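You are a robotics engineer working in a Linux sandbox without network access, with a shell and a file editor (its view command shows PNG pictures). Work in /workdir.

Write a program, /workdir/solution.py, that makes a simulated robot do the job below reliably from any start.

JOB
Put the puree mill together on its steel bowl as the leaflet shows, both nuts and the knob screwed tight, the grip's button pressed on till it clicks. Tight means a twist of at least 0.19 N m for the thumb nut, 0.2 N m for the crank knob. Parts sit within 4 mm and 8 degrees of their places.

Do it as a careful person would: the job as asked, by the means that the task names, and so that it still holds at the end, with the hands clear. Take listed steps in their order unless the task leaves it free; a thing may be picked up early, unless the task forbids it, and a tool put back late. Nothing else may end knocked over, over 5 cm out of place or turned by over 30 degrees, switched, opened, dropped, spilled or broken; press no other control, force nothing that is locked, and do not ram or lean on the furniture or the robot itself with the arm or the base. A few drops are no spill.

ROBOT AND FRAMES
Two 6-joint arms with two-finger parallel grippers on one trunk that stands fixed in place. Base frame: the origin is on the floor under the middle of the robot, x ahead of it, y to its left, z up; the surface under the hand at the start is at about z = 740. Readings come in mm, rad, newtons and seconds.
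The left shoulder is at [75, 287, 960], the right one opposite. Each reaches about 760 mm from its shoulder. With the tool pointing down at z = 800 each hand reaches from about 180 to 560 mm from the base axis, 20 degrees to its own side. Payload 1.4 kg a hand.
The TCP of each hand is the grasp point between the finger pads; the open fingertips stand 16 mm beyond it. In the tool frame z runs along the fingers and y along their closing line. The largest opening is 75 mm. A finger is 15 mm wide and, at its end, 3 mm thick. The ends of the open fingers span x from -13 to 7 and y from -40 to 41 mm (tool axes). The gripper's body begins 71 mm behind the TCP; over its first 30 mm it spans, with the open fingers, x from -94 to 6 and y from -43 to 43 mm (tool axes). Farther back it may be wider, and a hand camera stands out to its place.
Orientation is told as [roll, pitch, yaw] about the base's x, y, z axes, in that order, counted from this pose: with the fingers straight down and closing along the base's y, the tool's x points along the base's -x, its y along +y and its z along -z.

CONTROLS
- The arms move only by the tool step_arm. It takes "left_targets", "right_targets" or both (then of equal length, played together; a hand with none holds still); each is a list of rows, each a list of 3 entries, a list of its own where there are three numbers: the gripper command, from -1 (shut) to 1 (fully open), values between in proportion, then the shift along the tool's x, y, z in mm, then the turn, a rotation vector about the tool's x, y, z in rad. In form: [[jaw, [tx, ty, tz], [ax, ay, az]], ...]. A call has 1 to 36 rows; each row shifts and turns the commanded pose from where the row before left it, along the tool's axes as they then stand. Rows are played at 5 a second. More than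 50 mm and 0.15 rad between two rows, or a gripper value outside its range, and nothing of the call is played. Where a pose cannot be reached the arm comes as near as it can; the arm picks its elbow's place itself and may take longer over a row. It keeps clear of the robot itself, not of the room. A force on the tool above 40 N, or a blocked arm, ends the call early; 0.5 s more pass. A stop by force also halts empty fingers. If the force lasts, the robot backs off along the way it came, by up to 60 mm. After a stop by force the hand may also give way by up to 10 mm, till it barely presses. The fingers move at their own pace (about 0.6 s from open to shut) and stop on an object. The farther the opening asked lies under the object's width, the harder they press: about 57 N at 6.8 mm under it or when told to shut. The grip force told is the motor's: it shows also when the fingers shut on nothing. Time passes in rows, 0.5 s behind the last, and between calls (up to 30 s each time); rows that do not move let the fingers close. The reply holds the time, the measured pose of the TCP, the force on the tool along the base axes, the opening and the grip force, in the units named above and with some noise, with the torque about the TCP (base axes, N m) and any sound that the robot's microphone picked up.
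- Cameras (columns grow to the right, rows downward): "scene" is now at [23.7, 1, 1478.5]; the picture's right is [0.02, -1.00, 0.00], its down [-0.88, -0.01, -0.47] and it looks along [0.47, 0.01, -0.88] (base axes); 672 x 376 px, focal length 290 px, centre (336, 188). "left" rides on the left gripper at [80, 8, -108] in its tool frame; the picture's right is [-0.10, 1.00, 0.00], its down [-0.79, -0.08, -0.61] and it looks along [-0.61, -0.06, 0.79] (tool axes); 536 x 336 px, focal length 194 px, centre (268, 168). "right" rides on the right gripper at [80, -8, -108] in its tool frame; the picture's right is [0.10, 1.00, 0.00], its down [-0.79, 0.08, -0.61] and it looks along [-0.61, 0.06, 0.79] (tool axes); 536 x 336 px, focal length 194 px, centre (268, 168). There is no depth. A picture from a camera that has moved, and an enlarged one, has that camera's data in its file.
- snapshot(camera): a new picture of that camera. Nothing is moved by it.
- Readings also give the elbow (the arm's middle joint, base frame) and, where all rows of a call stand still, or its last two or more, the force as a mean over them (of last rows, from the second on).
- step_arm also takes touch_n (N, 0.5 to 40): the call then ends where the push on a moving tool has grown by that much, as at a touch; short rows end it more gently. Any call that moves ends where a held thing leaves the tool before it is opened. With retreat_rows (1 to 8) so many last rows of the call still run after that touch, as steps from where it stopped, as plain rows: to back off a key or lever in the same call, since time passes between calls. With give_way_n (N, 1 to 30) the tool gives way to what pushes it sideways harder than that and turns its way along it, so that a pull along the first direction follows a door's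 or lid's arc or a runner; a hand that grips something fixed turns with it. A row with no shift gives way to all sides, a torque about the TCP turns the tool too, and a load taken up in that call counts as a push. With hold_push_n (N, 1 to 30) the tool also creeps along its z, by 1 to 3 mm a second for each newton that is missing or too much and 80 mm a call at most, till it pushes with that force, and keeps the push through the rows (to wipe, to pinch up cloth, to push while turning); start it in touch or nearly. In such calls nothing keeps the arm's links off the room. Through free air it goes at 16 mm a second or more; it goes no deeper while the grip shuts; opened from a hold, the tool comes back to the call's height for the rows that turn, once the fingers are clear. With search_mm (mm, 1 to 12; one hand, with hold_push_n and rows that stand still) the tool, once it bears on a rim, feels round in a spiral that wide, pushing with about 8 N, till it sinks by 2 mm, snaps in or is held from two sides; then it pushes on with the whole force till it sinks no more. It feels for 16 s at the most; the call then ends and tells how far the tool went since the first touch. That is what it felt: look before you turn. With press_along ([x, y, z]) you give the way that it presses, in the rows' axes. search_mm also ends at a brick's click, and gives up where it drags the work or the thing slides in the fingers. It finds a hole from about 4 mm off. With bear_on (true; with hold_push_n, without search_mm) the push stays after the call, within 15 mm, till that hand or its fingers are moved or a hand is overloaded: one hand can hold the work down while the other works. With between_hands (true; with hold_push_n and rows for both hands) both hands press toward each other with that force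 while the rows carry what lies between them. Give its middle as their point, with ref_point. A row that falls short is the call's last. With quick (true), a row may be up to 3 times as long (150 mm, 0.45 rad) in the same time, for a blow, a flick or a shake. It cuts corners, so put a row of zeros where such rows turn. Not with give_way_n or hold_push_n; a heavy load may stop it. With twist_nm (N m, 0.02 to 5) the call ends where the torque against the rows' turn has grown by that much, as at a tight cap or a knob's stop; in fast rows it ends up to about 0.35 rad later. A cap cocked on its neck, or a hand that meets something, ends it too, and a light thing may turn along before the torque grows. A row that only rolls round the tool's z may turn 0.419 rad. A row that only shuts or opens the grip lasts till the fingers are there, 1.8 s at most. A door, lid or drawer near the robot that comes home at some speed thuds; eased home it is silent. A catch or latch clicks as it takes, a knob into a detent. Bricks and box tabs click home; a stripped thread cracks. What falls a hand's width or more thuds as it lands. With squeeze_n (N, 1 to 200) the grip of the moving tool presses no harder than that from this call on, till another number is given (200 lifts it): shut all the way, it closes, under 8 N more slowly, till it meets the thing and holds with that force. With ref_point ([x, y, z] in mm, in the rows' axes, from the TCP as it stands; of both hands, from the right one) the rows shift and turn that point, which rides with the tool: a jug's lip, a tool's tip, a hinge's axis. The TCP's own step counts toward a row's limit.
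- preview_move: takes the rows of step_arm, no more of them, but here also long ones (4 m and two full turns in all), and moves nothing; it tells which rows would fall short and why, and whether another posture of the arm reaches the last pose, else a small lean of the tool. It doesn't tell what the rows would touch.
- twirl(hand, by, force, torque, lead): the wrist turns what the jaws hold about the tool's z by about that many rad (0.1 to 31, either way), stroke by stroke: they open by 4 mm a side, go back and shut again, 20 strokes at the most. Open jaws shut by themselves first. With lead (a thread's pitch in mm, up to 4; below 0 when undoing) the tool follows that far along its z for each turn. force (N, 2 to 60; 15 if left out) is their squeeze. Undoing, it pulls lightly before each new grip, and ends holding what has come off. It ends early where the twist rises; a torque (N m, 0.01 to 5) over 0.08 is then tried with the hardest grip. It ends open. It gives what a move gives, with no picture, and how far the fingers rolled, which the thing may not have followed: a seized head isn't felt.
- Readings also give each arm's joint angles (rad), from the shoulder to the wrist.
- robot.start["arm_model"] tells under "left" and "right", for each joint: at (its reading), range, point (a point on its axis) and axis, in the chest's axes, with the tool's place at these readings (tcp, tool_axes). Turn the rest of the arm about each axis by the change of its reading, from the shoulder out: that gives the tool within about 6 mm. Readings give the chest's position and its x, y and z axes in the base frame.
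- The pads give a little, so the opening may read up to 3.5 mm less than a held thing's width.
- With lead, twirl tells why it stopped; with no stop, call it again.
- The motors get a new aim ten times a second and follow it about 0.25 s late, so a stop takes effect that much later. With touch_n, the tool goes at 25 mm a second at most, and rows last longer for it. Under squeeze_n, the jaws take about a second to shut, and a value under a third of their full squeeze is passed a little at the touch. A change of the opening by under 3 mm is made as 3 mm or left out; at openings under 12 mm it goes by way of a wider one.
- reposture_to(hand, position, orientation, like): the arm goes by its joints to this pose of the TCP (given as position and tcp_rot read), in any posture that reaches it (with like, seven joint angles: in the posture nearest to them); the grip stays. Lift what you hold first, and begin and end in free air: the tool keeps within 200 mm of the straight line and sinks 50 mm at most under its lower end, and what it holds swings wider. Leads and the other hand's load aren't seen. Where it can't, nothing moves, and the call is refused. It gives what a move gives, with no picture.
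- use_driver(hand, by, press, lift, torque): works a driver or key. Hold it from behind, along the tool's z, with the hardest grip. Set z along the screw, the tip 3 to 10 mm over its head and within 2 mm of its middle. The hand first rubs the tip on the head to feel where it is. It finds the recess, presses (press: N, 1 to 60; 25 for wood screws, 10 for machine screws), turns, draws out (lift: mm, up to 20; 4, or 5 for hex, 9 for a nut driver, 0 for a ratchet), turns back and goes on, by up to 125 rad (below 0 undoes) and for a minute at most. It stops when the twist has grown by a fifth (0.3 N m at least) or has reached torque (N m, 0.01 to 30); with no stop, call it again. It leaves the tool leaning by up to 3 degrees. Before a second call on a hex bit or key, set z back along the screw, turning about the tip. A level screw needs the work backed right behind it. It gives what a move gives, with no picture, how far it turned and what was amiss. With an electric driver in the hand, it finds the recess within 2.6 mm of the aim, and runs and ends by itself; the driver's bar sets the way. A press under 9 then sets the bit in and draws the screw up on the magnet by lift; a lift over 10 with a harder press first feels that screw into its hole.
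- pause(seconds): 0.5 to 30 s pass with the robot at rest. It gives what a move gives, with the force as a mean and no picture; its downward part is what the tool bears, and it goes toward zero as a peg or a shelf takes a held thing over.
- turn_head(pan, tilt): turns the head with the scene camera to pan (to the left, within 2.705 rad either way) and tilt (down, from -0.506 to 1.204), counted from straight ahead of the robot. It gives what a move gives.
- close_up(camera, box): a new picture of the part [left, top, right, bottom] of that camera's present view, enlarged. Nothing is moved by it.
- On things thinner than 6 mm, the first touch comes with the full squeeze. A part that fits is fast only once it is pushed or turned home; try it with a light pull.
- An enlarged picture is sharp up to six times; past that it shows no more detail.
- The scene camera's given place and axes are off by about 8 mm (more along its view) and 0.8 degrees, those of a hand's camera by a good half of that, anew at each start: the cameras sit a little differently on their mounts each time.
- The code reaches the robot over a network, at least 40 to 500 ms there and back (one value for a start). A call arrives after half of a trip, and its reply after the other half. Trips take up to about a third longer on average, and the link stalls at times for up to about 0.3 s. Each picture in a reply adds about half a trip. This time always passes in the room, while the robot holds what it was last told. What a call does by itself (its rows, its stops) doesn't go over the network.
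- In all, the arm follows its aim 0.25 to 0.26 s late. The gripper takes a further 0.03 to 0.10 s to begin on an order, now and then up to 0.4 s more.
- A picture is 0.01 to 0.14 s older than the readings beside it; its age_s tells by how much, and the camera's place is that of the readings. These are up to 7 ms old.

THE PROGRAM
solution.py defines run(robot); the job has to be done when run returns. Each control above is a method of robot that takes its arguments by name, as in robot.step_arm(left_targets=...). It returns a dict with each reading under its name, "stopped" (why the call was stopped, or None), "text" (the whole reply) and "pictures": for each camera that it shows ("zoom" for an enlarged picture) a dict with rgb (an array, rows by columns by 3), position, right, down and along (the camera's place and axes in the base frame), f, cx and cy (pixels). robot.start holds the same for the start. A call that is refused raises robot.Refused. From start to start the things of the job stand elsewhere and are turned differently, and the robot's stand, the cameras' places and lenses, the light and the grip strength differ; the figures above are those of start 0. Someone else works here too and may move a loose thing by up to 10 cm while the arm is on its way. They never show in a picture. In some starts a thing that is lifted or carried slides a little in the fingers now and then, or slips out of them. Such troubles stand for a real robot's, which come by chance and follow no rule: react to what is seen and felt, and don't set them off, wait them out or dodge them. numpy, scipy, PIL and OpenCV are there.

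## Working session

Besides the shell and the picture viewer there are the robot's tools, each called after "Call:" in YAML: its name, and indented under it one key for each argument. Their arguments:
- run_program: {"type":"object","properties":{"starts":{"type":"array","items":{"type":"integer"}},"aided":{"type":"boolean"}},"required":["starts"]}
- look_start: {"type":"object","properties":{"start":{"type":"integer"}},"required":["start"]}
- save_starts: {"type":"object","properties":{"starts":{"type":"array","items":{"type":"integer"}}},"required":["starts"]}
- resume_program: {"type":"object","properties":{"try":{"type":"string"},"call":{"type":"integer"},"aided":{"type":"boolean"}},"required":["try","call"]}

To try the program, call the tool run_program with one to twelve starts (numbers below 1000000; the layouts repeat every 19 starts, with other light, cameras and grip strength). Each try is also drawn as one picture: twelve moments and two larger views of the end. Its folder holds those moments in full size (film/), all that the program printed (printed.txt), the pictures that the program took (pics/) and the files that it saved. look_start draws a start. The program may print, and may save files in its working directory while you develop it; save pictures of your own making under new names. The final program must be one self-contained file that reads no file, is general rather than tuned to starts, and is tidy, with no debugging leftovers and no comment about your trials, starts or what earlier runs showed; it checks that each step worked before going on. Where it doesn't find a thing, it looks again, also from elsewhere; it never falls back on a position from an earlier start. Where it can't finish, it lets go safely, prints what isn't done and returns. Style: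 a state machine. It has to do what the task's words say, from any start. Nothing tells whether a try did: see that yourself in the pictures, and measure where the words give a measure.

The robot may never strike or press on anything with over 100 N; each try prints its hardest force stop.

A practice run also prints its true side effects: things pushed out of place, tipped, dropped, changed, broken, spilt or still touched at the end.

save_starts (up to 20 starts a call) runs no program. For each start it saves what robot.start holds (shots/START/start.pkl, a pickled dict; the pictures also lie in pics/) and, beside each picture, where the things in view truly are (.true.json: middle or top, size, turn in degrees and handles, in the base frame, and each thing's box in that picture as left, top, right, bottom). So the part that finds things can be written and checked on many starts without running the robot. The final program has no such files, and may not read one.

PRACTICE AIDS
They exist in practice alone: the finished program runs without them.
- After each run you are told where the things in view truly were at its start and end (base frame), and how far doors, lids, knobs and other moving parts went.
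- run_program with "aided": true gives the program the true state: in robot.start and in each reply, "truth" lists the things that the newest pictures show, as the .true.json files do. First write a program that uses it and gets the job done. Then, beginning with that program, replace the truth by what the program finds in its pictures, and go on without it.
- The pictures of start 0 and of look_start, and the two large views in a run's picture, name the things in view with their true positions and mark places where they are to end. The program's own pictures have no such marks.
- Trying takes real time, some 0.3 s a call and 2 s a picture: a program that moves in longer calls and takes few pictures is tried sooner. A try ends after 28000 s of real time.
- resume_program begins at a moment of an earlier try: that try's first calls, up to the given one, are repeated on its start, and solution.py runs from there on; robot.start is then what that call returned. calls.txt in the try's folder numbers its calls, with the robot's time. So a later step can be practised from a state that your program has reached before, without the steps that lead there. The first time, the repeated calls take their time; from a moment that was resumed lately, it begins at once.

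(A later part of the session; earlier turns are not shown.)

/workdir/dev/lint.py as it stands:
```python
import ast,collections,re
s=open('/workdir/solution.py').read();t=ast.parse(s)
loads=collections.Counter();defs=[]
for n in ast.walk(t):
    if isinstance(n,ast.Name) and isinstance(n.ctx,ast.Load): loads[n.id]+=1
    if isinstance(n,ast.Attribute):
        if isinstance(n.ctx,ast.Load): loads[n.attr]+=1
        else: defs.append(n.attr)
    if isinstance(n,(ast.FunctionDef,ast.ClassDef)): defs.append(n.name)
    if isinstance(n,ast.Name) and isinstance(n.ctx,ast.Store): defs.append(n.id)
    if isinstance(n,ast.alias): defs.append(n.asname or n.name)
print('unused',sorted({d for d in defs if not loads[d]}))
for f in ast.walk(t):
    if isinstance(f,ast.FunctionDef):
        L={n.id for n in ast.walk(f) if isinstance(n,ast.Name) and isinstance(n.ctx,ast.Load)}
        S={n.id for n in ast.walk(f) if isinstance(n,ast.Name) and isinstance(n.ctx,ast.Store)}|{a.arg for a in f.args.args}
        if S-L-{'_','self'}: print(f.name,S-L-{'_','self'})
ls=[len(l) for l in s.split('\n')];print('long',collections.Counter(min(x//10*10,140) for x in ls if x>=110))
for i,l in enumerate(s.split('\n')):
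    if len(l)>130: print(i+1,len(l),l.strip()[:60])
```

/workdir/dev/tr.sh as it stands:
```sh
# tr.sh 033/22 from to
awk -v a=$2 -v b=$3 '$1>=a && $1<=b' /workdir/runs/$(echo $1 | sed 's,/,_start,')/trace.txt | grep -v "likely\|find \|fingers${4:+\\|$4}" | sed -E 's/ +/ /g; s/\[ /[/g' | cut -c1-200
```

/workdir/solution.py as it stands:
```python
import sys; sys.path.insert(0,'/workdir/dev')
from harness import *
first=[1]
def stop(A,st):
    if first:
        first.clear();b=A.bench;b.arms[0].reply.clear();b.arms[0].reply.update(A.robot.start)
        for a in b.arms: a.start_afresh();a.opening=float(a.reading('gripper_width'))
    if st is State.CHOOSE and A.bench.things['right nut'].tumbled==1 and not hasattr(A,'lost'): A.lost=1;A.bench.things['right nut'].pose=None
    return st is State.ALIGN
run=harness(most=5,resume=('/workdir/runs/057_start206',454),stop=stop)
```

```bash
cd /workdir; sh dev/tr.sh 062/206 496 551 "look\|settle\|grips" | cut -c1-120; cd dev; python3 build.py; python3 lint.py; cp -r ../src src_063; cp ../solution.py solution_063.py; diff solution_057.py ../solution.py | grep '^[<>]' | cut -c1-135 | head -190
```

```text
496 1052 == CHOOSE
496 1052 ## Setback: the right nut has not been found yet.
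496 1052 == RECOVER
504 1060 lie 0 0.27 233 [2.54 5.68 -0. -0. 0. -0. ]
504 1060 lie 1 0.4 382 [-0.16 2.95 -0. -0. -0. -1.96]
504 1060 lie 2 0.28 402 [4.82 -2.17 0. -0. 0. -0. ]
504 1060 == SEARCH
504 1060 == CHOOSE
504 1060 == RELOCATE right right nut 1.9 [343.25 0.16 761.42 1.03 -0. -0.8 0. ] [356.34 0.19 757.21 1.38 0. 0.63 -0. ]
511 1086 lie 0 0.16 232 [-0.76 -4.17 -0. 0. -0. 0. ]
511 1086 lie 1 0.5 402 [0.3 0.23 -0. 0. 0. -3.01]
511 1086 lie 2 0.1 377 [5.81 -0.82 0. -0. 0. -0. ]
511 1086 ## Setback: the right nut lies another way than was thought.
511 1086 == RECOVER
520 1102 == SEARCH
520 1102 == CHOOSE
520 1102 == RELOCATE right right nut 2.1 [349.84 0.19 762.46 1.13 -0. 0.63 0. ] [351.53 0.15 756.05 1.16 0. -0.8 -0. ]
527 1125 lie 0 0.09 219 [6.76 -4.16 -0. 0. -0. 0. ]
527 1125 lie 1 0.76 293 [0.47 1.25 -0. 0. -0. 0. ]
527 1125 lie 2 0.14 398 [-0.26 -1.42 -0. -0. -0. -0. ]
537 1147 == CHOOSE
537 1147 == BRACE right right nut
543 1163 == FETCH right right nut 0.9 [355.02 0.17 758. 0.09 0. 0. -0. ] [364.64 0.76 890. 0.52 -0. -0. -0. ]
547 1171 lie 0 0.79 229 [1.49 1.43 0. 0. -0. 0. ]
547 1171 lie 1 0.23 377 [-0.5 -3. -0. 0. -0. 1.75]
547 1171 lie 2 0.16 395 [3.13 1.94 0. -0. 0. 0. ]
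551 1182 == ALIGN right right nut
2661 lines
unused ['_', 'align', 'calibrate', 'check', 'choose', 'fetch', 'finish', 'hand_over', 'insert', 'land', 'press', 'recover', 'release', 'relocate', 'revisit', 'screw']
lower_short {'bench'}
long Counter({110: 97, 120: 44, 130: 4})
< STUD_X, PIN_X, KNURL_Z, REST_HEIGHT = 86.0, 50.0, 4.0, 14.0
> STUD_X, PIN_X, KNURL_Z, KNURL_MIDDLE, REST_HEIGHT = 86.0, 50.0, 4.0, 9.0, 14.0
> def tumbled_nut_shape(radius):
>     """A nut with the edges of its neck, which lie in the shade while it stands upright."""
>     return nut_shape(radius).rings((8, 0), (8, KNURL_Z), (3.25, 0)).flank((8, 0), (8, KNURL_Z))
> 
> 
<         self.threaded = name.endswith(("nut", "knob"))
>         self.threaded = isinstance(self, Nut)
>     @property
>     def tumbled(self):
>         """By how many quarter turns it is tipped over."""
>         return 0 if self.pose is None else round(tilt_of(self.pose) / (90 * DEG))
> 
> class Nut(Part):
>     """A thumb nut or the knob.  After a fall it may lie on its side or upside down."""
> 
>     @property
>     def middle(self):
>         return apply(self.pose, KNURL_MIDDLE * UP)
> 
>     def lying(self, spot, rotation):
>         """Its pose when it is turned that way and touches the table, with its middle over the spot."""
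>         pose = frame(rotation, (*spot, 0)) @ frame(position=-KNURL_MIDDLE * UP)
>         return shifted(pose, (TABLE_Z - min(pose[2, 3], *self.points(pose)[:, 2])) * UP)
> 
>     def tipped(self, quarters):
>         """Its pose at rest where it is now, tipped by so many quarter turns the way it leans."""
>         return self.lying(self.middle[:2], turn(UP * bearing(self.pose[:3, 2])) @ turn([0, quarters * 90 * DEG, 0]))
> 
> 
<               Part("left nut", nut_shape(13), "brass"),
<               Part("right nut", nut_shape(13), "brass"),
<               Part("knob", nut_shape(15), "black"),
>               Nut("left nut", nut_shape(13), "brass"),
>               Nut("right nut", nut_shape(13), "brass"),
>               Nut("knob", nut_shape(15), "black"),
>             if thing.pose is None and thing.colour == "brass":
>                 self.find_tumbled(overview, thing)
>     def find_tumbled(self, overview, nut):
>         """Looks for a nut that has fallen over, wherever its colour shows."""
>         for pose in overview.likely_poses(nut, TABLE_Z):
>             nut.pose = pose
>             if self.measure_lie(nut, overview.views_of(nut.points())):
>                 return
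>         nut.pose = None
> 
<         self.take_stock(overview, [thing for thing in self.things.values() if thing.name != "rest"
<                                    and (not (thing.mounted or thing.perched) if thing in self.parts else thing.pose is None)])
>         loose = [part for part in self.parts if not (part.mounted or part.perched or part.tumbled)]
>         self.take_stock(overview, [thing for thing in self.things.values()
>                                    if thing in loose or thing.pose is None and thing.name != "rest"])
<             if part.pose is not None and not self.measure(part, self.close_ups([arm], part.points()), (5, 5, 0, 0, 0, 0.1)):
>             if part.pose is not None and not self.measure_loose(part, self.close_ups([arm], part.points())):
>     def measure_loose(self, part, views):
>         """Measures a part that is still to be picked up."""
>         if part.threaded and not part.perched:
>             return self.measure_lie(part, views)
>         return self.measure(part, views, (3, 3, 2 * part.perched, 0, 0, 0.04), (7, 7, 4 * part.perched, 0, 0, 0.2))
> 
>     def measure_lie(self, nut, views):
>         """Finds which way up a nut lies on the table, and corrects its pose; returns whether it was seen."""
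>         spot, found = upright(*nut.middle[:2]), []
>         for quarters in range(3):
>             shape = tumbled_nut_shape(nut.radius) if quarters else nut.shape
>             lie = inverse(spot) @ (nut.pose if quarters == nut.tumbled else nut.tipped(quarters))
>             fit = best_fit(functools.partial(Fit, [(shape, lie)], spot, views, others=self.in_the_way(nut)),
>                            [(reach, reach, 0, 0, 0, 1.6 * (quarters == 1)) for reach in (3, 7)], 0.6)
>             if nut.matches(fit):
>                 found.append(((fit.score - 0.38) * fit.seen, fit.pose @ lie))
>         if found:
>             nut.pose = max(found, key=lambda match: match[0])[1]
>         return bool(found)
> 
<     def route(self, arm, goal, spare=16):
<         """Poses that lead up, over and down to the goal with room to spare, or None."""
>     def route(self, arm, goal, spare=16, bend=False):
>         """Poses that lead up, over and down to the goal with room to spare, or None.  With bend they yield to the joints."""
<             return [pose for a, b in zip(corners, corners[1:]) if not np.allclose(a, b) for pose in kinematics.sweep(a, b)]
>             poses = [pose for a, b in zip(corners, corners[1:]) if not np.allclose(a, b) for pose in kinematics.sweep(a, b)]
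>             return [arm.within_reach(pose) if bend and arm.slack(pose) <= 0 else pose for pose in poses[:-1]] + poses[-1:]
>             if self.mill and pose[2, 3] < TABLE_Z + 80:
>                 sidestep = shifted(pose, 40 * heading(bearing((pose - self.mill[0].pose)[:3, 3])))
>                 corners = (pose, sidestep, arm.within_reach(shifted(sidestep, (level - pose[2, 3]) * UP)))
>                 if free(*corners):
>                     yield corners
<             poses = self.route(arm, goal) or self.route(arm, goal, spare=2)
>             poses = self.route(arm, goal) or self.route(arm, goal, bend=True) or self.route(arm, goal, spare=2, bend=True)
<     def withdraw(self, arm, spare=16):
<         if arm.idle and not arm.parked and (poses := self.route(arm, arm.park_pose, spare)):
>     def withdraw(self, arm, spare=16, bend=False):
>         if arm.idle and not arm.parked and (poses := self.route(arm, arm.park_pose, spare, bend)):
<         for spare, one in itertools.product((16, 2), (arm, self.other(arm), arm)):
>         for (spare, bend), one in itertools.product(((16, False), (16, True), (2, True)), (arm, self.other(arm), arm)):
<                 self.withdraw(one, spare)
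>                 self.withdraw(one, spare, bend)
<     LEANS = np.array([0, 12, 24, -12, -24, 36, 46]) * DEG
>     LEANS = np.array([0, 12, 24, -12, -24, 36, 46, -36]) * DEG  # the last one reaches in under the hopper
<         leans = self.LEANS[:1 if part.threaded else 4] if precise else self.LEANS
>         if precise:
>             leans = self.LEANS[:1 if part.threaded else 4]
>         else:
>             leans = self.LEANS if self.bench.things["hopper"].mounted else self.LEANS[:-1]
<         return self.transfer(part, start, self.fitters(part), goals, True)
>         return None if part.tumbled else self.transfer(part, start, self.fitters(part), goals, True)
>     def righting(self, nut):
>         """A move that tips a tumbled nut a quarter turn toward upright, or else brings it out into the open; or None.
> 
>         The hand takes it leaning far one way and sets it down leaning far the other way.
>         """
>         x, y, z = nut.middle
>         stand = inverse(nut.pose) @ upright(x, y, max(z - KNURL_MIDDLE, TABLE_Z), bearing(nut.pose[:3, 2]))
>         swings = [*itertools.permutations((self.LEANS.min(), self.LEANS.max())), *zip(self.LEANS, self.LEANS)]
>         picks = []
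>         for arm, (first, last) in itertools.product(self.bench.arms, swings):
>             for grasp in stand @ nut.grasps(first):
>                 tool, tipped = nut.pose @ grasp, tool_pose(nut.middle, 0, last) @ inverse(grasp)
>                 if abs(grasp[2, 1]) < 0.1 and (cost := self.hand_cost(arm, nut, nut.pose, grasp)) < np.inf:
>                     cost += 6 * tilt_of(tipped) + arm.kinematics.roll(tool) ** 2 + self.mistrust(arm, nut, tool)
>                     picks.append(Transfer(cost + 1.5 * bool(arm.brace), arm, nut, grasp, tipped))
>         for pick in sorted(picks, key=lambda one: one.cost)[:6]:
>             _, arm, _, grasp, tipped = pick
>             for spot in self.aside(arm, nut):
>                 goals = [nut.lying(spot, turn(UP * yaw) @ tipped[:3, :3]) for yaw in ALL_ROUND]
>                 costs = [self.hand_cost(arm, nut, goal, grasp) + 3 * (abs(arm.kinematics.roll(goal @ grasp)) - 1.3) ** 2
>                          for goal in goals]
>                 if min(costs) < 1:
>                     return pick._replace(goal=goals[np.argmin(costs)])
>         return None
> 
>         if part.tumbled:
>             return self.righting(part)
<     spreads = (3, 3, 2 * part.perched, 0, 0, 0.04), (7, 7, 4 * part.perched, 0, 0, 0.2)
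<     seen = bench.measure(part, bench.close_ups([arm], part.points()), *spreads)
>     axis = part.pose[:3, 2]
>     seen = bench.measure_loose(part, bench.close_ups([arm], part.points()))
>     if axis @ part.pose[:3, 2] < np.cos(15 * DEG):
>         raise Setback(f"the {part.name} lies another way than was thought")
>         if tilt_of(goal) > DEG:
>             part.pose = part.tipped(part.tumbled)
<         set_down(self.bench, arm, next(free, part.pose), leeway=18)
>         set_down(self.bench, arm, part.pose if part.tumbled else next(free, part.pose), leeway=18)
```

Call:
run_program:
  starts: [209,210,211,212]

```text
start 209: the program ran to its end; ended at 1667 s after 867 calls; force stops 0; side effects: none; picture: runs/063_start209/film.png
truly, at the start (base frame, mm): mill bowl middle [409.0, 15.0, 777.0], turned -110.0 degrees; mill hopper middle [498.0, 348.0, 782.0], turned -159.0 degrees; sieve disc middle [540.0, -158.0, 757.0], turned 81.0 degrees; mill paddle middle [549.0, -321.0, 788.0], turned -41.0 degrees; mill spring middle [216.0, -21.0, 747.0], turned 135.0 degrees; thrust collar middle [404.0, -171.0, 743.0], turned 120.0 degrees; cross bar middle [261.0, 206.0, 757.0], turned -125.0 degrees; mill crank middle [310.0, -121.0, 767.0], turned -83.0 degrees; wooden grip middle [220.0, -223.0, 757.0], turned -119.0 degrees; thumb nut middle [387.0, 147.0, 747.0], turned -9.0 degrees; thumb nut middle [514.0, 171.0, 747.0], turned -157.0 degrees; crank knob middle [233.0, -377.0, 747.0], turned 168.0 degrees; grip button middle [325.0, -198.0, 747.0], turned -38.0 degrees; bar rest middle [261.0, 206.0, 747.0], turned -125.0 degrees
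truly, at the end (base frame, mm): mill bowl middle [320.0, 22.0, 777.0], turned -121.0 degrees; mill hopper middle [320.0, 22.0, 842.0], turned 72.0 degrees; sieve disc middle [321.0, 22.0, 820.0], turned 141.0 degrees; mill paddle middle [321.0, 22.0, 854.0], turned -23.0 degrees; mill spring middle [322.0, 21.0, 851.0], turned 175.0 degrees; thrust collar middle [321.0, 22.0, 862.0], turned 166.0 degrees; cross bar middle [321.0, 21.0, 869.0], turned 72.0 degrees; mill crank middle [314.0, -1.0, 905.0], turned -108.0 degrees; wooden grip middle [306.0, -27.0, 907.0], turned -62.0 degrees; thumb nut middle [293.0, -60.0, 879.0], turned 111.0 degrees; thumb nut middle [347.0, 103.0, 879.0], turned -111.0 degrees; crank knob middle [321.0, 22.0, 897.0], turned -39.0 degrees; grip button middle [306.0, -26.0, 931.0], turned 25.0 degrees; bar rest middle [261.0, 206.0, 747.0], turned -125.0 degrees
The bowl is in place.
The hopper is in place.
The disc is in place.
The paddle is in place.
The spring is in place.
The collar is in place.
The bar is in place.
The left nut is tightened with 0.38 N m.
The left nut is in place.
The right nut is tightened with 0.38 N m.
The right nut is in place.
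The crank is in place.
The knob is tightened with 0.36 N m.
The knob is in place.
The grip is in place.
The button clicked.
The button is in place.
The mill is assembled.

start 210: the program ran to its end; ended at 1699 s after 887 calls; force stops 0; side effects: none; picture: runs/063_start210/film.png
truly, at the start (base frame, mm): mill bowl middle [510.0, 14.0, 777.0], turned 91.0 degrees; mill hopper middle [484.0, 294.0, 782.0], turned 96.0 degrees; sieve disc middle [542.0, -210.0, 757.0], turned -74.0 degrees; mill paddle middle [451.0, -372.0, 788.0], turned -28.0 degrees; mill spring middle [362.0, -202.0, 747.0], turned -149.0 degrees; thrust collar middle [307.0, -12.0, 743.0], turned 173.0 degrees; cross bar middle [350.0, 163.0, 757.0], turned -93.0 degrees; mill crank middle [479.0, 157.0, 767.0], turned 175.0 degrees; wooden grip middle [340.0, -86.0, 757.0], turned -17.0 degrees; thumb nut middle [402.0, 40.0, 747.0], turned 179.0 degrees; thumb nut middle [611.0, -75.0, 747.0], turned 29.0 degrees; crank knob middle [272.0, -175.0, 747.0], turned -84.0 degrees; grip button middle [470.0, -98.0, 747.0], turned 159.0 degrees; bar rest middle [350.0, 163.0, 747.0], turned -93.0 degrees
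truly, at the end (base frame, mm): mill bowl middle [314.0, -54.0, 777.0], turned 113.0 degrees; mill hopper middle [313.0, -55.0, 842.0], turned 102.0 degrees; sieve disc middle [313.0, -56.0, 820.0], turned 24.0 degrees; mill paddle middle [313.0, -56.0, 854.0], turned -175.0 degrees; mill spring middle [312.0, -56.0, 851.0], turned -105.0 degrees; thrust collar middle [313.0, -56.0, 862.0], turned 95.0 degrees; cross bar middle [313.0, -56.0, 869.0], turned -78.0 degrees; mill crank middle [309.0, -32.0, 905.0], turned 100.0 degrees; wooden grip middle [305.0, -7.0, 907.0], turned -34.0 degrees; thumb nut middle [295.0, 29.0, 879.0], turned -106.0 degrees; thumb nut middle [331.0, -139.0, 879.0], turned 128.0 degrees; crank knob middle [313.0, -56.0, 897.0], turned 82.0 degrees; grip button middle [304.0, -7.0, 931.0], turned 178.0 degrees
Setback: the left nut is not seen where it was.
The bowl is in place.
The hopper is in place.
The disc is in place.
The paddle is in place.
The spring is in place.
The collar is in place.
The bar is in place.
The left nut is tightened with 0.46 N m.
The left nut is in place.
The right nut is tightened with 0.34 N m.
The right nut is in place.
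The crank is in place.
The knob is tightened with 0.32 N m.
The knob is in place.
The grip is in place.
The button clicked.
The button is in place.
The mill is assembled.

start 211: the program ran to its end; ended at 1598 s after 855 calls; force stops 0; side effects: none; picture: runs/063_start211/film.png
truly, at the start (base frame, mm): mill bowl middle [451.0, -72.0, 777.0], turned -70.0 degrees; mill hopper middle [509.0, 217.0, 782.0], turned 170.0 degrees; sieve disc middle [534.0, -304.0, 757.0], turned 75.0 degrees; mill paddle middle [421.0, -471.0, 788.0], turned 45.0 degrees; mill spring middle [337.0, -20.0, 747.0], turned 112.0 degrees; thrust collar middle [357.0, 52.0, 743.0], turned -100.0 degrees; cross bar middle [308.0, 194.0, 757.0], turned -110.0 degrees; mill crank middle [306.0, -228.0, 767.0], turned -24.0 degrees; wooden grip middle [271.0, -338.0, 757.0], turned 176.0 degrees; thumb nut middle [300.0, -131.0, 747.0], turned -29.0 degrees; thumb nut middle [586.0, -4.0, 747.0], turned 179.0 degrees; crank knob middle [397.0, -252.0, 747.0], turned 175.0 degrees; grip button middle [289.0, -282.0, 747.0], turned -48.0 degrees; bar rest middle [308.0, 194.0, 747.0], turned -110.0 degrees
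truly, at the end (base frame, mm): mill bowl middle [335.0, 12.0, 777.0], turned -35.0 degrees; mill hopper middle [335.0, 13.0, 842.0], turned 72.0 degrees; sieve disc middle [335.0, 14.0, 820.0], turned 153.0 degrees; mill paddle middle [335.0, 13.0, 854.0], turned -23.0 degrees; mill spring middle [336.0, 12.0, 852.0], turned 66.0 degrees; thrust collar middle [336.0, 12.0, 862.0], turned -94.0 degrees; cross bar middle [335.0, 12.0, 869.0], turned -108.0 degrees; mill crank middle [328.0, -10.0, 905.0], turned -108.0 degrees; wooden grip middle [320.0, -34.0, 906.0], turned -58.0 degrees; thumb nut middle [308.0, -69.0, 879.0], turned 90.0 degrees; thumb nut middle [361.0, 95.0, 879.0], turned -71.0 degrees; crank knob middle [335.0, 13.0, 897.0], turned 174.0 degrees; grip button middle [320.0, -35.0, 931.0], turned 77.0 degrees
Setback: the right arm stopped: stopped in row 5 (right hand): the held thing left the tool; the commanded pose is now the measured one.
The bowl is in place.
The hopper is in place.
The disc is in place.
The paddle is in place.
The spring is in place.
The collar is in place.
The bar is in place.
The left nut is tightened with 0.39 N m.
The left nut is in place.
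The right nut is tightened with 0.36 N m.
The right nut is in place.
The crank is in place.
The knob is tightened with 0.35 N m.
The knob is in place.
The grip is in place.
The button clicked.
The button is in place.
The mill is assembled.

start 212: the program ran to its end; ended at 2069 s after 892 calls; force stops 0; side effects: none; picture: runs/063_start212/film.png
truly, at the start (base frame, mm): mill bowl middle [513.0, -78.0, 777.0], turned 92.0 degrees; mill hopper middle [600.0, 189.0, 782.0], turned -112.0 degrees; sieve disc middle [623.0, -251.0, 757.0], turned -93.0 degrees; mill paddle middle [548.0, -437.0, 788.0], turned -21.0 degrees; mill spring middle [407.0, -171.0, 747.0], turned -1.0 degrees; thrust collar middle [438.0, -390.0, 743.0], turned -74.0 degrees; cross bar middle [431.0, 134.0, 757.0], turned -101.0 degrees; mill crank middle [635.0, 15.0, 767.0], turned -71.0 degrees; wooden grip middle [401.0, -107.0, 757.0], turned 163.0 degrees; thumb nut middle [356.0, -45.0, 747.0], turned 58.0 degrees; thumb nut middle [353.0, 92.0, 747.0], turned 28.0 degrees; crank knob middle [326.0, -187.0, 747.0], turned 61.0 degrees; grip button middle [627.0, -338.0, 747.0], turned -105.0 degrees; bar rest middle [431.0, 134.0, 747.0], turned -101.0 degrees
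truly, at the end (base frame, mm): mill bowl middle [326.0, -45.0, 777.0], turned 104.0 degrees; mill hopper middle [325.0, -45.0, 842.0], turned 103.0 degrees; sieve disc middle [324.0, -46.0, 820.0], turned 0.0 degrees; mill paddle middle [325.0, -46.0, 854.0], turned -174.0 degrees; mill spring middle [324.0, -47.0, 852.0], turned 13.0 degrees; thrust collar middle [324.0, -46.0, 862.0], turned -75.0 degrees; cross bar middle [325.0, -46.0, 869.0], turned -77.0 degrees; mill crank middle [320.0, -23.0, 905.0], turned 101.0 degrees; wooden grip middle [315.0, 3.0, 907.0], turned 89.0 degrees; thumb nut middle [344.0, -129.0, 879.0], turned 134.0 degrees; thumb nut middle [306.0, 39.0, 879.0], turned 134.0 degrees; crank knob middle [325.0, -46.0, 897.0], turned -84.0 degrees; grip button middle [315.0, 3.0, 931.0], turned -90.0 degrees
Setback: the left nut is not seen where it was.
The bowl is in place.
The hopper is in place.
The disc is in place.
The paddle is in place.
The spring is in place.
The collar is in place.
The bar is in place.
The left nut is tightened with 0.34 N m.
The left nut is in place.
The right nut is tightened with 0.34 N m.
The right nut is in place.
The crank is in place.
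The knob is tightened with 0.33 N m.
The knob is in place.
The grip is in place.
The button clicked.
The button is in place.
The mill is assembled.
```

```bash
cd /workdir; cmp solution.py dev/solution_063.py && echo same; ls -d */ | head -30; ls runs 2>/dev/null | tail -8
```

```text
same
dev/
pics/
runs/
shots/
src/
start0/
059_start206
060_start206
061_start206
062_start206
063_start209
063_start210
063_start211
063_start212
```

Call:
run_program:
  starts: [213,214,215,216]

```text
start 213: the program ran to its end; ended at 2399 s after 1005 calls; force stops 0; side effects: none; picture: runs/064_start213/film.png
truly, at the start (base frame, mm): mill bowl middle [567.0, -27.0, 777.0], turned -110.0 degrees; mill hopper middle [551.0, 203.0, 782.0], turned 89.0 degrees; sieve disc middle [581.0, -203.0, 757.0], turned -92.0 degrees; mill paddle middle [520.0, -352.0, 788.0], turned 8.0 degrees; mill spring middle [331.0, -21.0, 747.0], turned 127.0 degrees; thrust collar middle [370.0, -74.0, 743.0], turned -141.0 degrees; cross bar middle [358.0, 142.0, 757.0], turned -116.0 degrees; mill crank middle [412.0, -471.0, 767.0], turned -119.0 degrees; wooden grip middle [634.0, -325.0, 757.0], turned -91.0 degrees; thumb nut middle [359.0, -175.0, 747.0], turned 133.0 degrees; thumb nut middle [427.0, -127.0, 747.0], turned -128.0 degrees; crank knob middle [440.0, -215.0, 747.0], turned -134.0 degrees; grip button middle [488.0, -498.0, 747.0], turned -164.0 degrees; bar rest middle [358.0, 142.0, 747.0], turned -116.0 degrees
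truly, at the end (base frame, mm): mill bowl middle [325.0, -27.0, 777.0], turned -91.0 degrees; mill hopper middle [324.0, -27.0, 842.0], turned 107.0 degrees; sieve disc middle [324.0, -28.0, 820.0], turned 6.0 degrees; mill paddle middle [325.0, -28.0, 854.0], turned -170.0 degrees; mill spring middle [324.0, -28.0, 852.0], turned 135.0 degrees; thrust collar middle [325.0, -27.0, 862.0], turned -163.0 degrees; cross bar middle [325.0, -27.0, 869.0], turned -73.0 degrees; mill crank middle [319.0, -4.0, 905.0], turned 105.0 degrees; wooden grip middle [312.0, 21.0, 906.0], turned -69.0 degrees; thumb nut middle [350.0, -109.0, 879.0], turned -122.0 degrees; thumb nut middle [299.0, 55.0, 879.0], turned -44.0 degrees; crank knob middle [325.0, -27.0, 897.0], turned 105.0 degrees; grip button middle [312.0, 21.0, 931.0], turned -122.0 degrees
Setback: the spring is not seen where it was.
The bowl is in place.
The hopper is in place.
The disc is in place.
The paddle is in place.
Setback: the spring is not seen where it was.
The spring is in place.
The collar is in place.
The bar is in place.
The left nut is tightened with 0.34 N m.
The left nut is in place.
The right nut is tightened with 0.31 N m.
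The right nut is in place.
The crank is in place.
The knob is tightened with 0.33 N m.
The knob is in place.
The grip is in place.
The button clicked.
The button is in place.
The mill is assembled.

start 214: the program ran to its end; ended at 2070 s after 886 calls; force stops 0; side effects: none; picture: runs/064_start214/film.png
truly, at the start (base frame, mm): mill bowl middle [465.0, 122.0, 777.0], turned -63.0 degrees; mill hopper middle [645.0, 412.0, 782.0], turned 93.0 degrees; sieve disc middle [558.0, -71.0, 757.0], turned 11.0 degrees; mill paddle middle [446.0, -348.0, 788.0], turned 165.0 degrees; mill spring middle [377.0, -90.0, 747.0], turned -67.0 degrees; thrust collar middle [276.0, 359.0, 743.0], turned -113.0 degrees; cross bar middle [347.0, 349.0, 757.0], turned -87.0 degrees; mill crank middle [344.0, -198.0, 767.0], turned 84.0 degrees; wooden grip middle [319.0, -86.0, 757.0], turned 74.0 degrees; thumb nut middle [338.0, 209.0, 747.0], turned -131.0 degrees; thumb nut middle [319.0, 18.0, 747.0], turned 122.0 degrees; crank knob middle [263.0, -34.0, 747.0], turned 150.0 degrees; grip button middle [325.0, -129.0, 747.0], turned -128.0 degrees; bar rest middle [347.0, 349.0, 747.0], turned -87.0 degrees
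truly, at the end (base frame, mm): mill bowl middle [319.0, 44.0, 777.0], turned -72.0 degrees; mill hopper middle [319.0, 45.0, 842.0], turned -107.0 degrees; sieve disc middle [319.0, 46.0, 820.0], turned 60.0 degrees; mill paddle middle [319.0, 46.0, 854.0], turned -22.0 degrees; mill spring middle [320.0, 46.0, 851.0], turned -79.0 degrees; thrust collar middle [320.0, 46.0, 862.0], turned -173.0 degrees; cross bar middle [319.0, 45.0, 869.0], turned 73.0 degrees; mill crank middle [312.0, 23.0, 905.0], turned -107.0 degrees; wooden grip middle [305.0, -2.0, 907.0], turned 132.0 degrees; thumb nut middle [344.0, 127.0, 879.0], turned -69.0 degrees; thumb nut middle [293.0, -37.0, 879.0], turned -113.0 degrees; crank knob middle [319.0, 46.0, 897.0], turned 143.0 degrees; grip button middle [304.0, -2.0, 931.0], turned -77.0 degrees; bar rest middle [347.0, 349.0, 747.0], turned -87.0 degrees
Setback: the left arm stopped: stopped in row 6 (left hand): the held thing left the tool; the commanded pose is now the measured one.
The bowl is in place.
The hopper is in place.
The disc is in place.
The paddle is in place.
The spring is in place.
The collar is in place.
The bar is in place.
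The left nut is tightened with 0.32 N m.
The left nut is in place.
The right nut is tightened with 0.34 N m.
The right nut is in place.
Setback: the crank is not home.
The crank is in place.
The knob is tightened with 0.32 N m.
The knob is in place.
The grip is in place.
The button clicked.
The button is in place.
The mill is assembled.

start 215: the program ran to its end; ended at 2068 s after 888 calls; force stops 0; side effects: none; picture: runs/064_start215/film.png
truly, at the start (base frame, mm): mill bowl middle [546.0, 11.0, 777.0], turned -14.0 degrees; mill hopper middle [568.0, 311.0, 782.0], turned 98.0 degrees; sieve disc middle [576.0, -170.0, 757.0], turned 131.0 degrees; mill paddle middle [582.0, -412.0, 788.0], turned -3.0 degrees; mill spring middle [409.0, 110.0, 747.0], turned -75.0 degrees; thrust collar middle [480.0, -290.0, 743.0], turned 92.0 degrees; cross bar middle [362.0, 207.0, 757.0], turned -91.0 degrees; mill crank middle [341.0, 46.0, 767.0], turned -78.0 degrees; wooden grip middle [369.0, -349.0, 757.0], turned 87.0 degrees; thumb nut middle [387.0, -32.0, 747.0], turned 43.0 degrees; thumb nut middle [454.0, -346.0, 747.0], turned -147.0 degrees; crank knob middle [635.0, -292.0, 747.0], turned 54.0 degrees; grip button middle [456.0, -181.0, 747.0], turned 146.0 degrees; bar rest middle [362.0, 207.0, 747.0], turned -91.0 degrees
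truly, at the end (base frame, mm): mill bowl middle [329.0, -23.0, 777.0], turned -77.0 degrees; mill hopper middle [328.0, -23.0, 842.0], turned 108.0 degrees; sieve disc middle [328.0, -24.0, 820.0], turned -131.0 degrees; mill paddle middle [328.0, -24.0, 854.0], turned -169.0 degrees; mill spring middle [328.0, -24.0, 851.0], turned -132.0 degrees; thrust collar middle [328.0, -24.0, 862.0], turned 101.0 degrees; cross bar middle [328.0, -24.0, 869.0], turned -72.0 degrees; mill crank middle [321.0, -1.0, 905.0], turned 106.0 degrees; wooden grip middle [315.0, 24.0, 907.0], turned 140.0 degrees; thumb nut middle [302.0, 59.0, 879.0], turned 136.0 degrees; thumb nut middle [354.0, -105.0, 879.0], turned -8.0 degrees; crank knob middle [328.0, -24.0, 897.0], turned -60.0 degrees; grip button middle [314.0, 25.0, 931.0], turned 100.0 degrees
The bowl is in place.
The hopper is in place.
The disc is in place.
The paddle is in place.
The spring is in place.
The collar is in place.
The bar is in place.
The left nut is tightened with 0.32 N m.
The left nut is in place.
The right nut is tightened with 0.33 N m.
The right nut is in place.
The crank is in place.
The knob is tightened with 0.33 N m.
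The knob is in place.
The grip is in place.
The button clicked.
The button is in place.
The mill is assembled.

start 216: the program ran to its end; ended at 1684 s after 864 calls; force stops 0; side effects: none; picture: runs/064_start216/film.png
truly, at the start (base frame, mm): mill bowl middle [483.0, -13.0, 777.0], turned 169.0 degrees; mill hopper middle [451.0, 195.0, 782.0], turned 97.0 degrees; sieve disc middle [458.0, -195.0, 757.0], turned -110.0 degrees; mill paddle middle [222.0, -382.0, 788.0], turned 73.0 degrees; mill spring middle [274.0, -93.0, 747.0], turned 5.0 degrees; thrust collar middle [374.0, -398.0, 743.0], turned -38.0 degrees; cross bar middle [260.0, 219.0, 757.0], turned -116.0 degrees; mill crank middle [217.0, -196.0, 767.0], turned 105.0 degrees; wooden grip middle [459.0, -316.0, 757.0], turned -112.0 degrees; thumb nut middle [208.0, 89.0, 747.0], turned 60.0 degrees; thumb nut middle [331.0, -112.0, 747.0], turned 125.0 degrees; crank knob middle [277.0, -275.0, 747.0], turned 39.0 degrees; grip button middle [356.0, 20.0, 747.0], turned 153.0 degrees; bar rest middle [260.0, 219.0, 747.0], turned -116.0 degrees; leaflet middle [705.0, 27.0, 873.0], turned -91.0 degrees
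truly, at the end (base frame, mm): mill bowl middle [319.0, 20.0, 777.0], turned -170.0 degrees; mill hopper middle [318.0, 20.0, 842.0], turned 71.0 degrees; sieve disc middle [319.0, 21.0, 820.0], turned -60.0 degrees; mill paddle middle [319.0, 21.0, 854.0], turned -24.0 degrees; mill spring middle [319.0, 20.0, 852.0], turned -9.0 degrees; thrust collar middle [319.0, 20.0, 862.0], turned 41.0 degrees; cross bar middle [319.0, 20.0, 869.0], turned 71.0 degrees; mill crank middle [311.0, -3.0, 905.0], turned -110.0 degrees; wooden grip middle [302.0, -27.0, 906.0], turned -27.0 degrees; thumb nut middle [346.0, 101.0, 879.0], turned -114.0 degrees; thumb nut middle [290.0, -61.0, 879.0], turned -145.0 degrees; crank knob middle [319.0, 20.0, 897.0], turned 47.0 degrees; grip button middle [302.0, -27.0, 931.0], turned 156.0 degrees; bar rest middle [260.0, 219.0, 747.0], turned -116.0 degrees
The bowl is in place.
The hopper is in place.
The disc is in place.
The paddle is in place.
The spring is in place.
The collar is in place.
Setback: the right arm finds no free way.
The bar is in place.
The left nut is tightened with 0.35 N m.
The left nut is in place.
The right nut is tightened with 0.37 N m.
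The right nut is in place.
The crank is in place.
The knob is tightened with 0.31 N m.
The knob is in place.
The grip is in place.
The button clicked.
The button is in place.
The mill is assembled.
```

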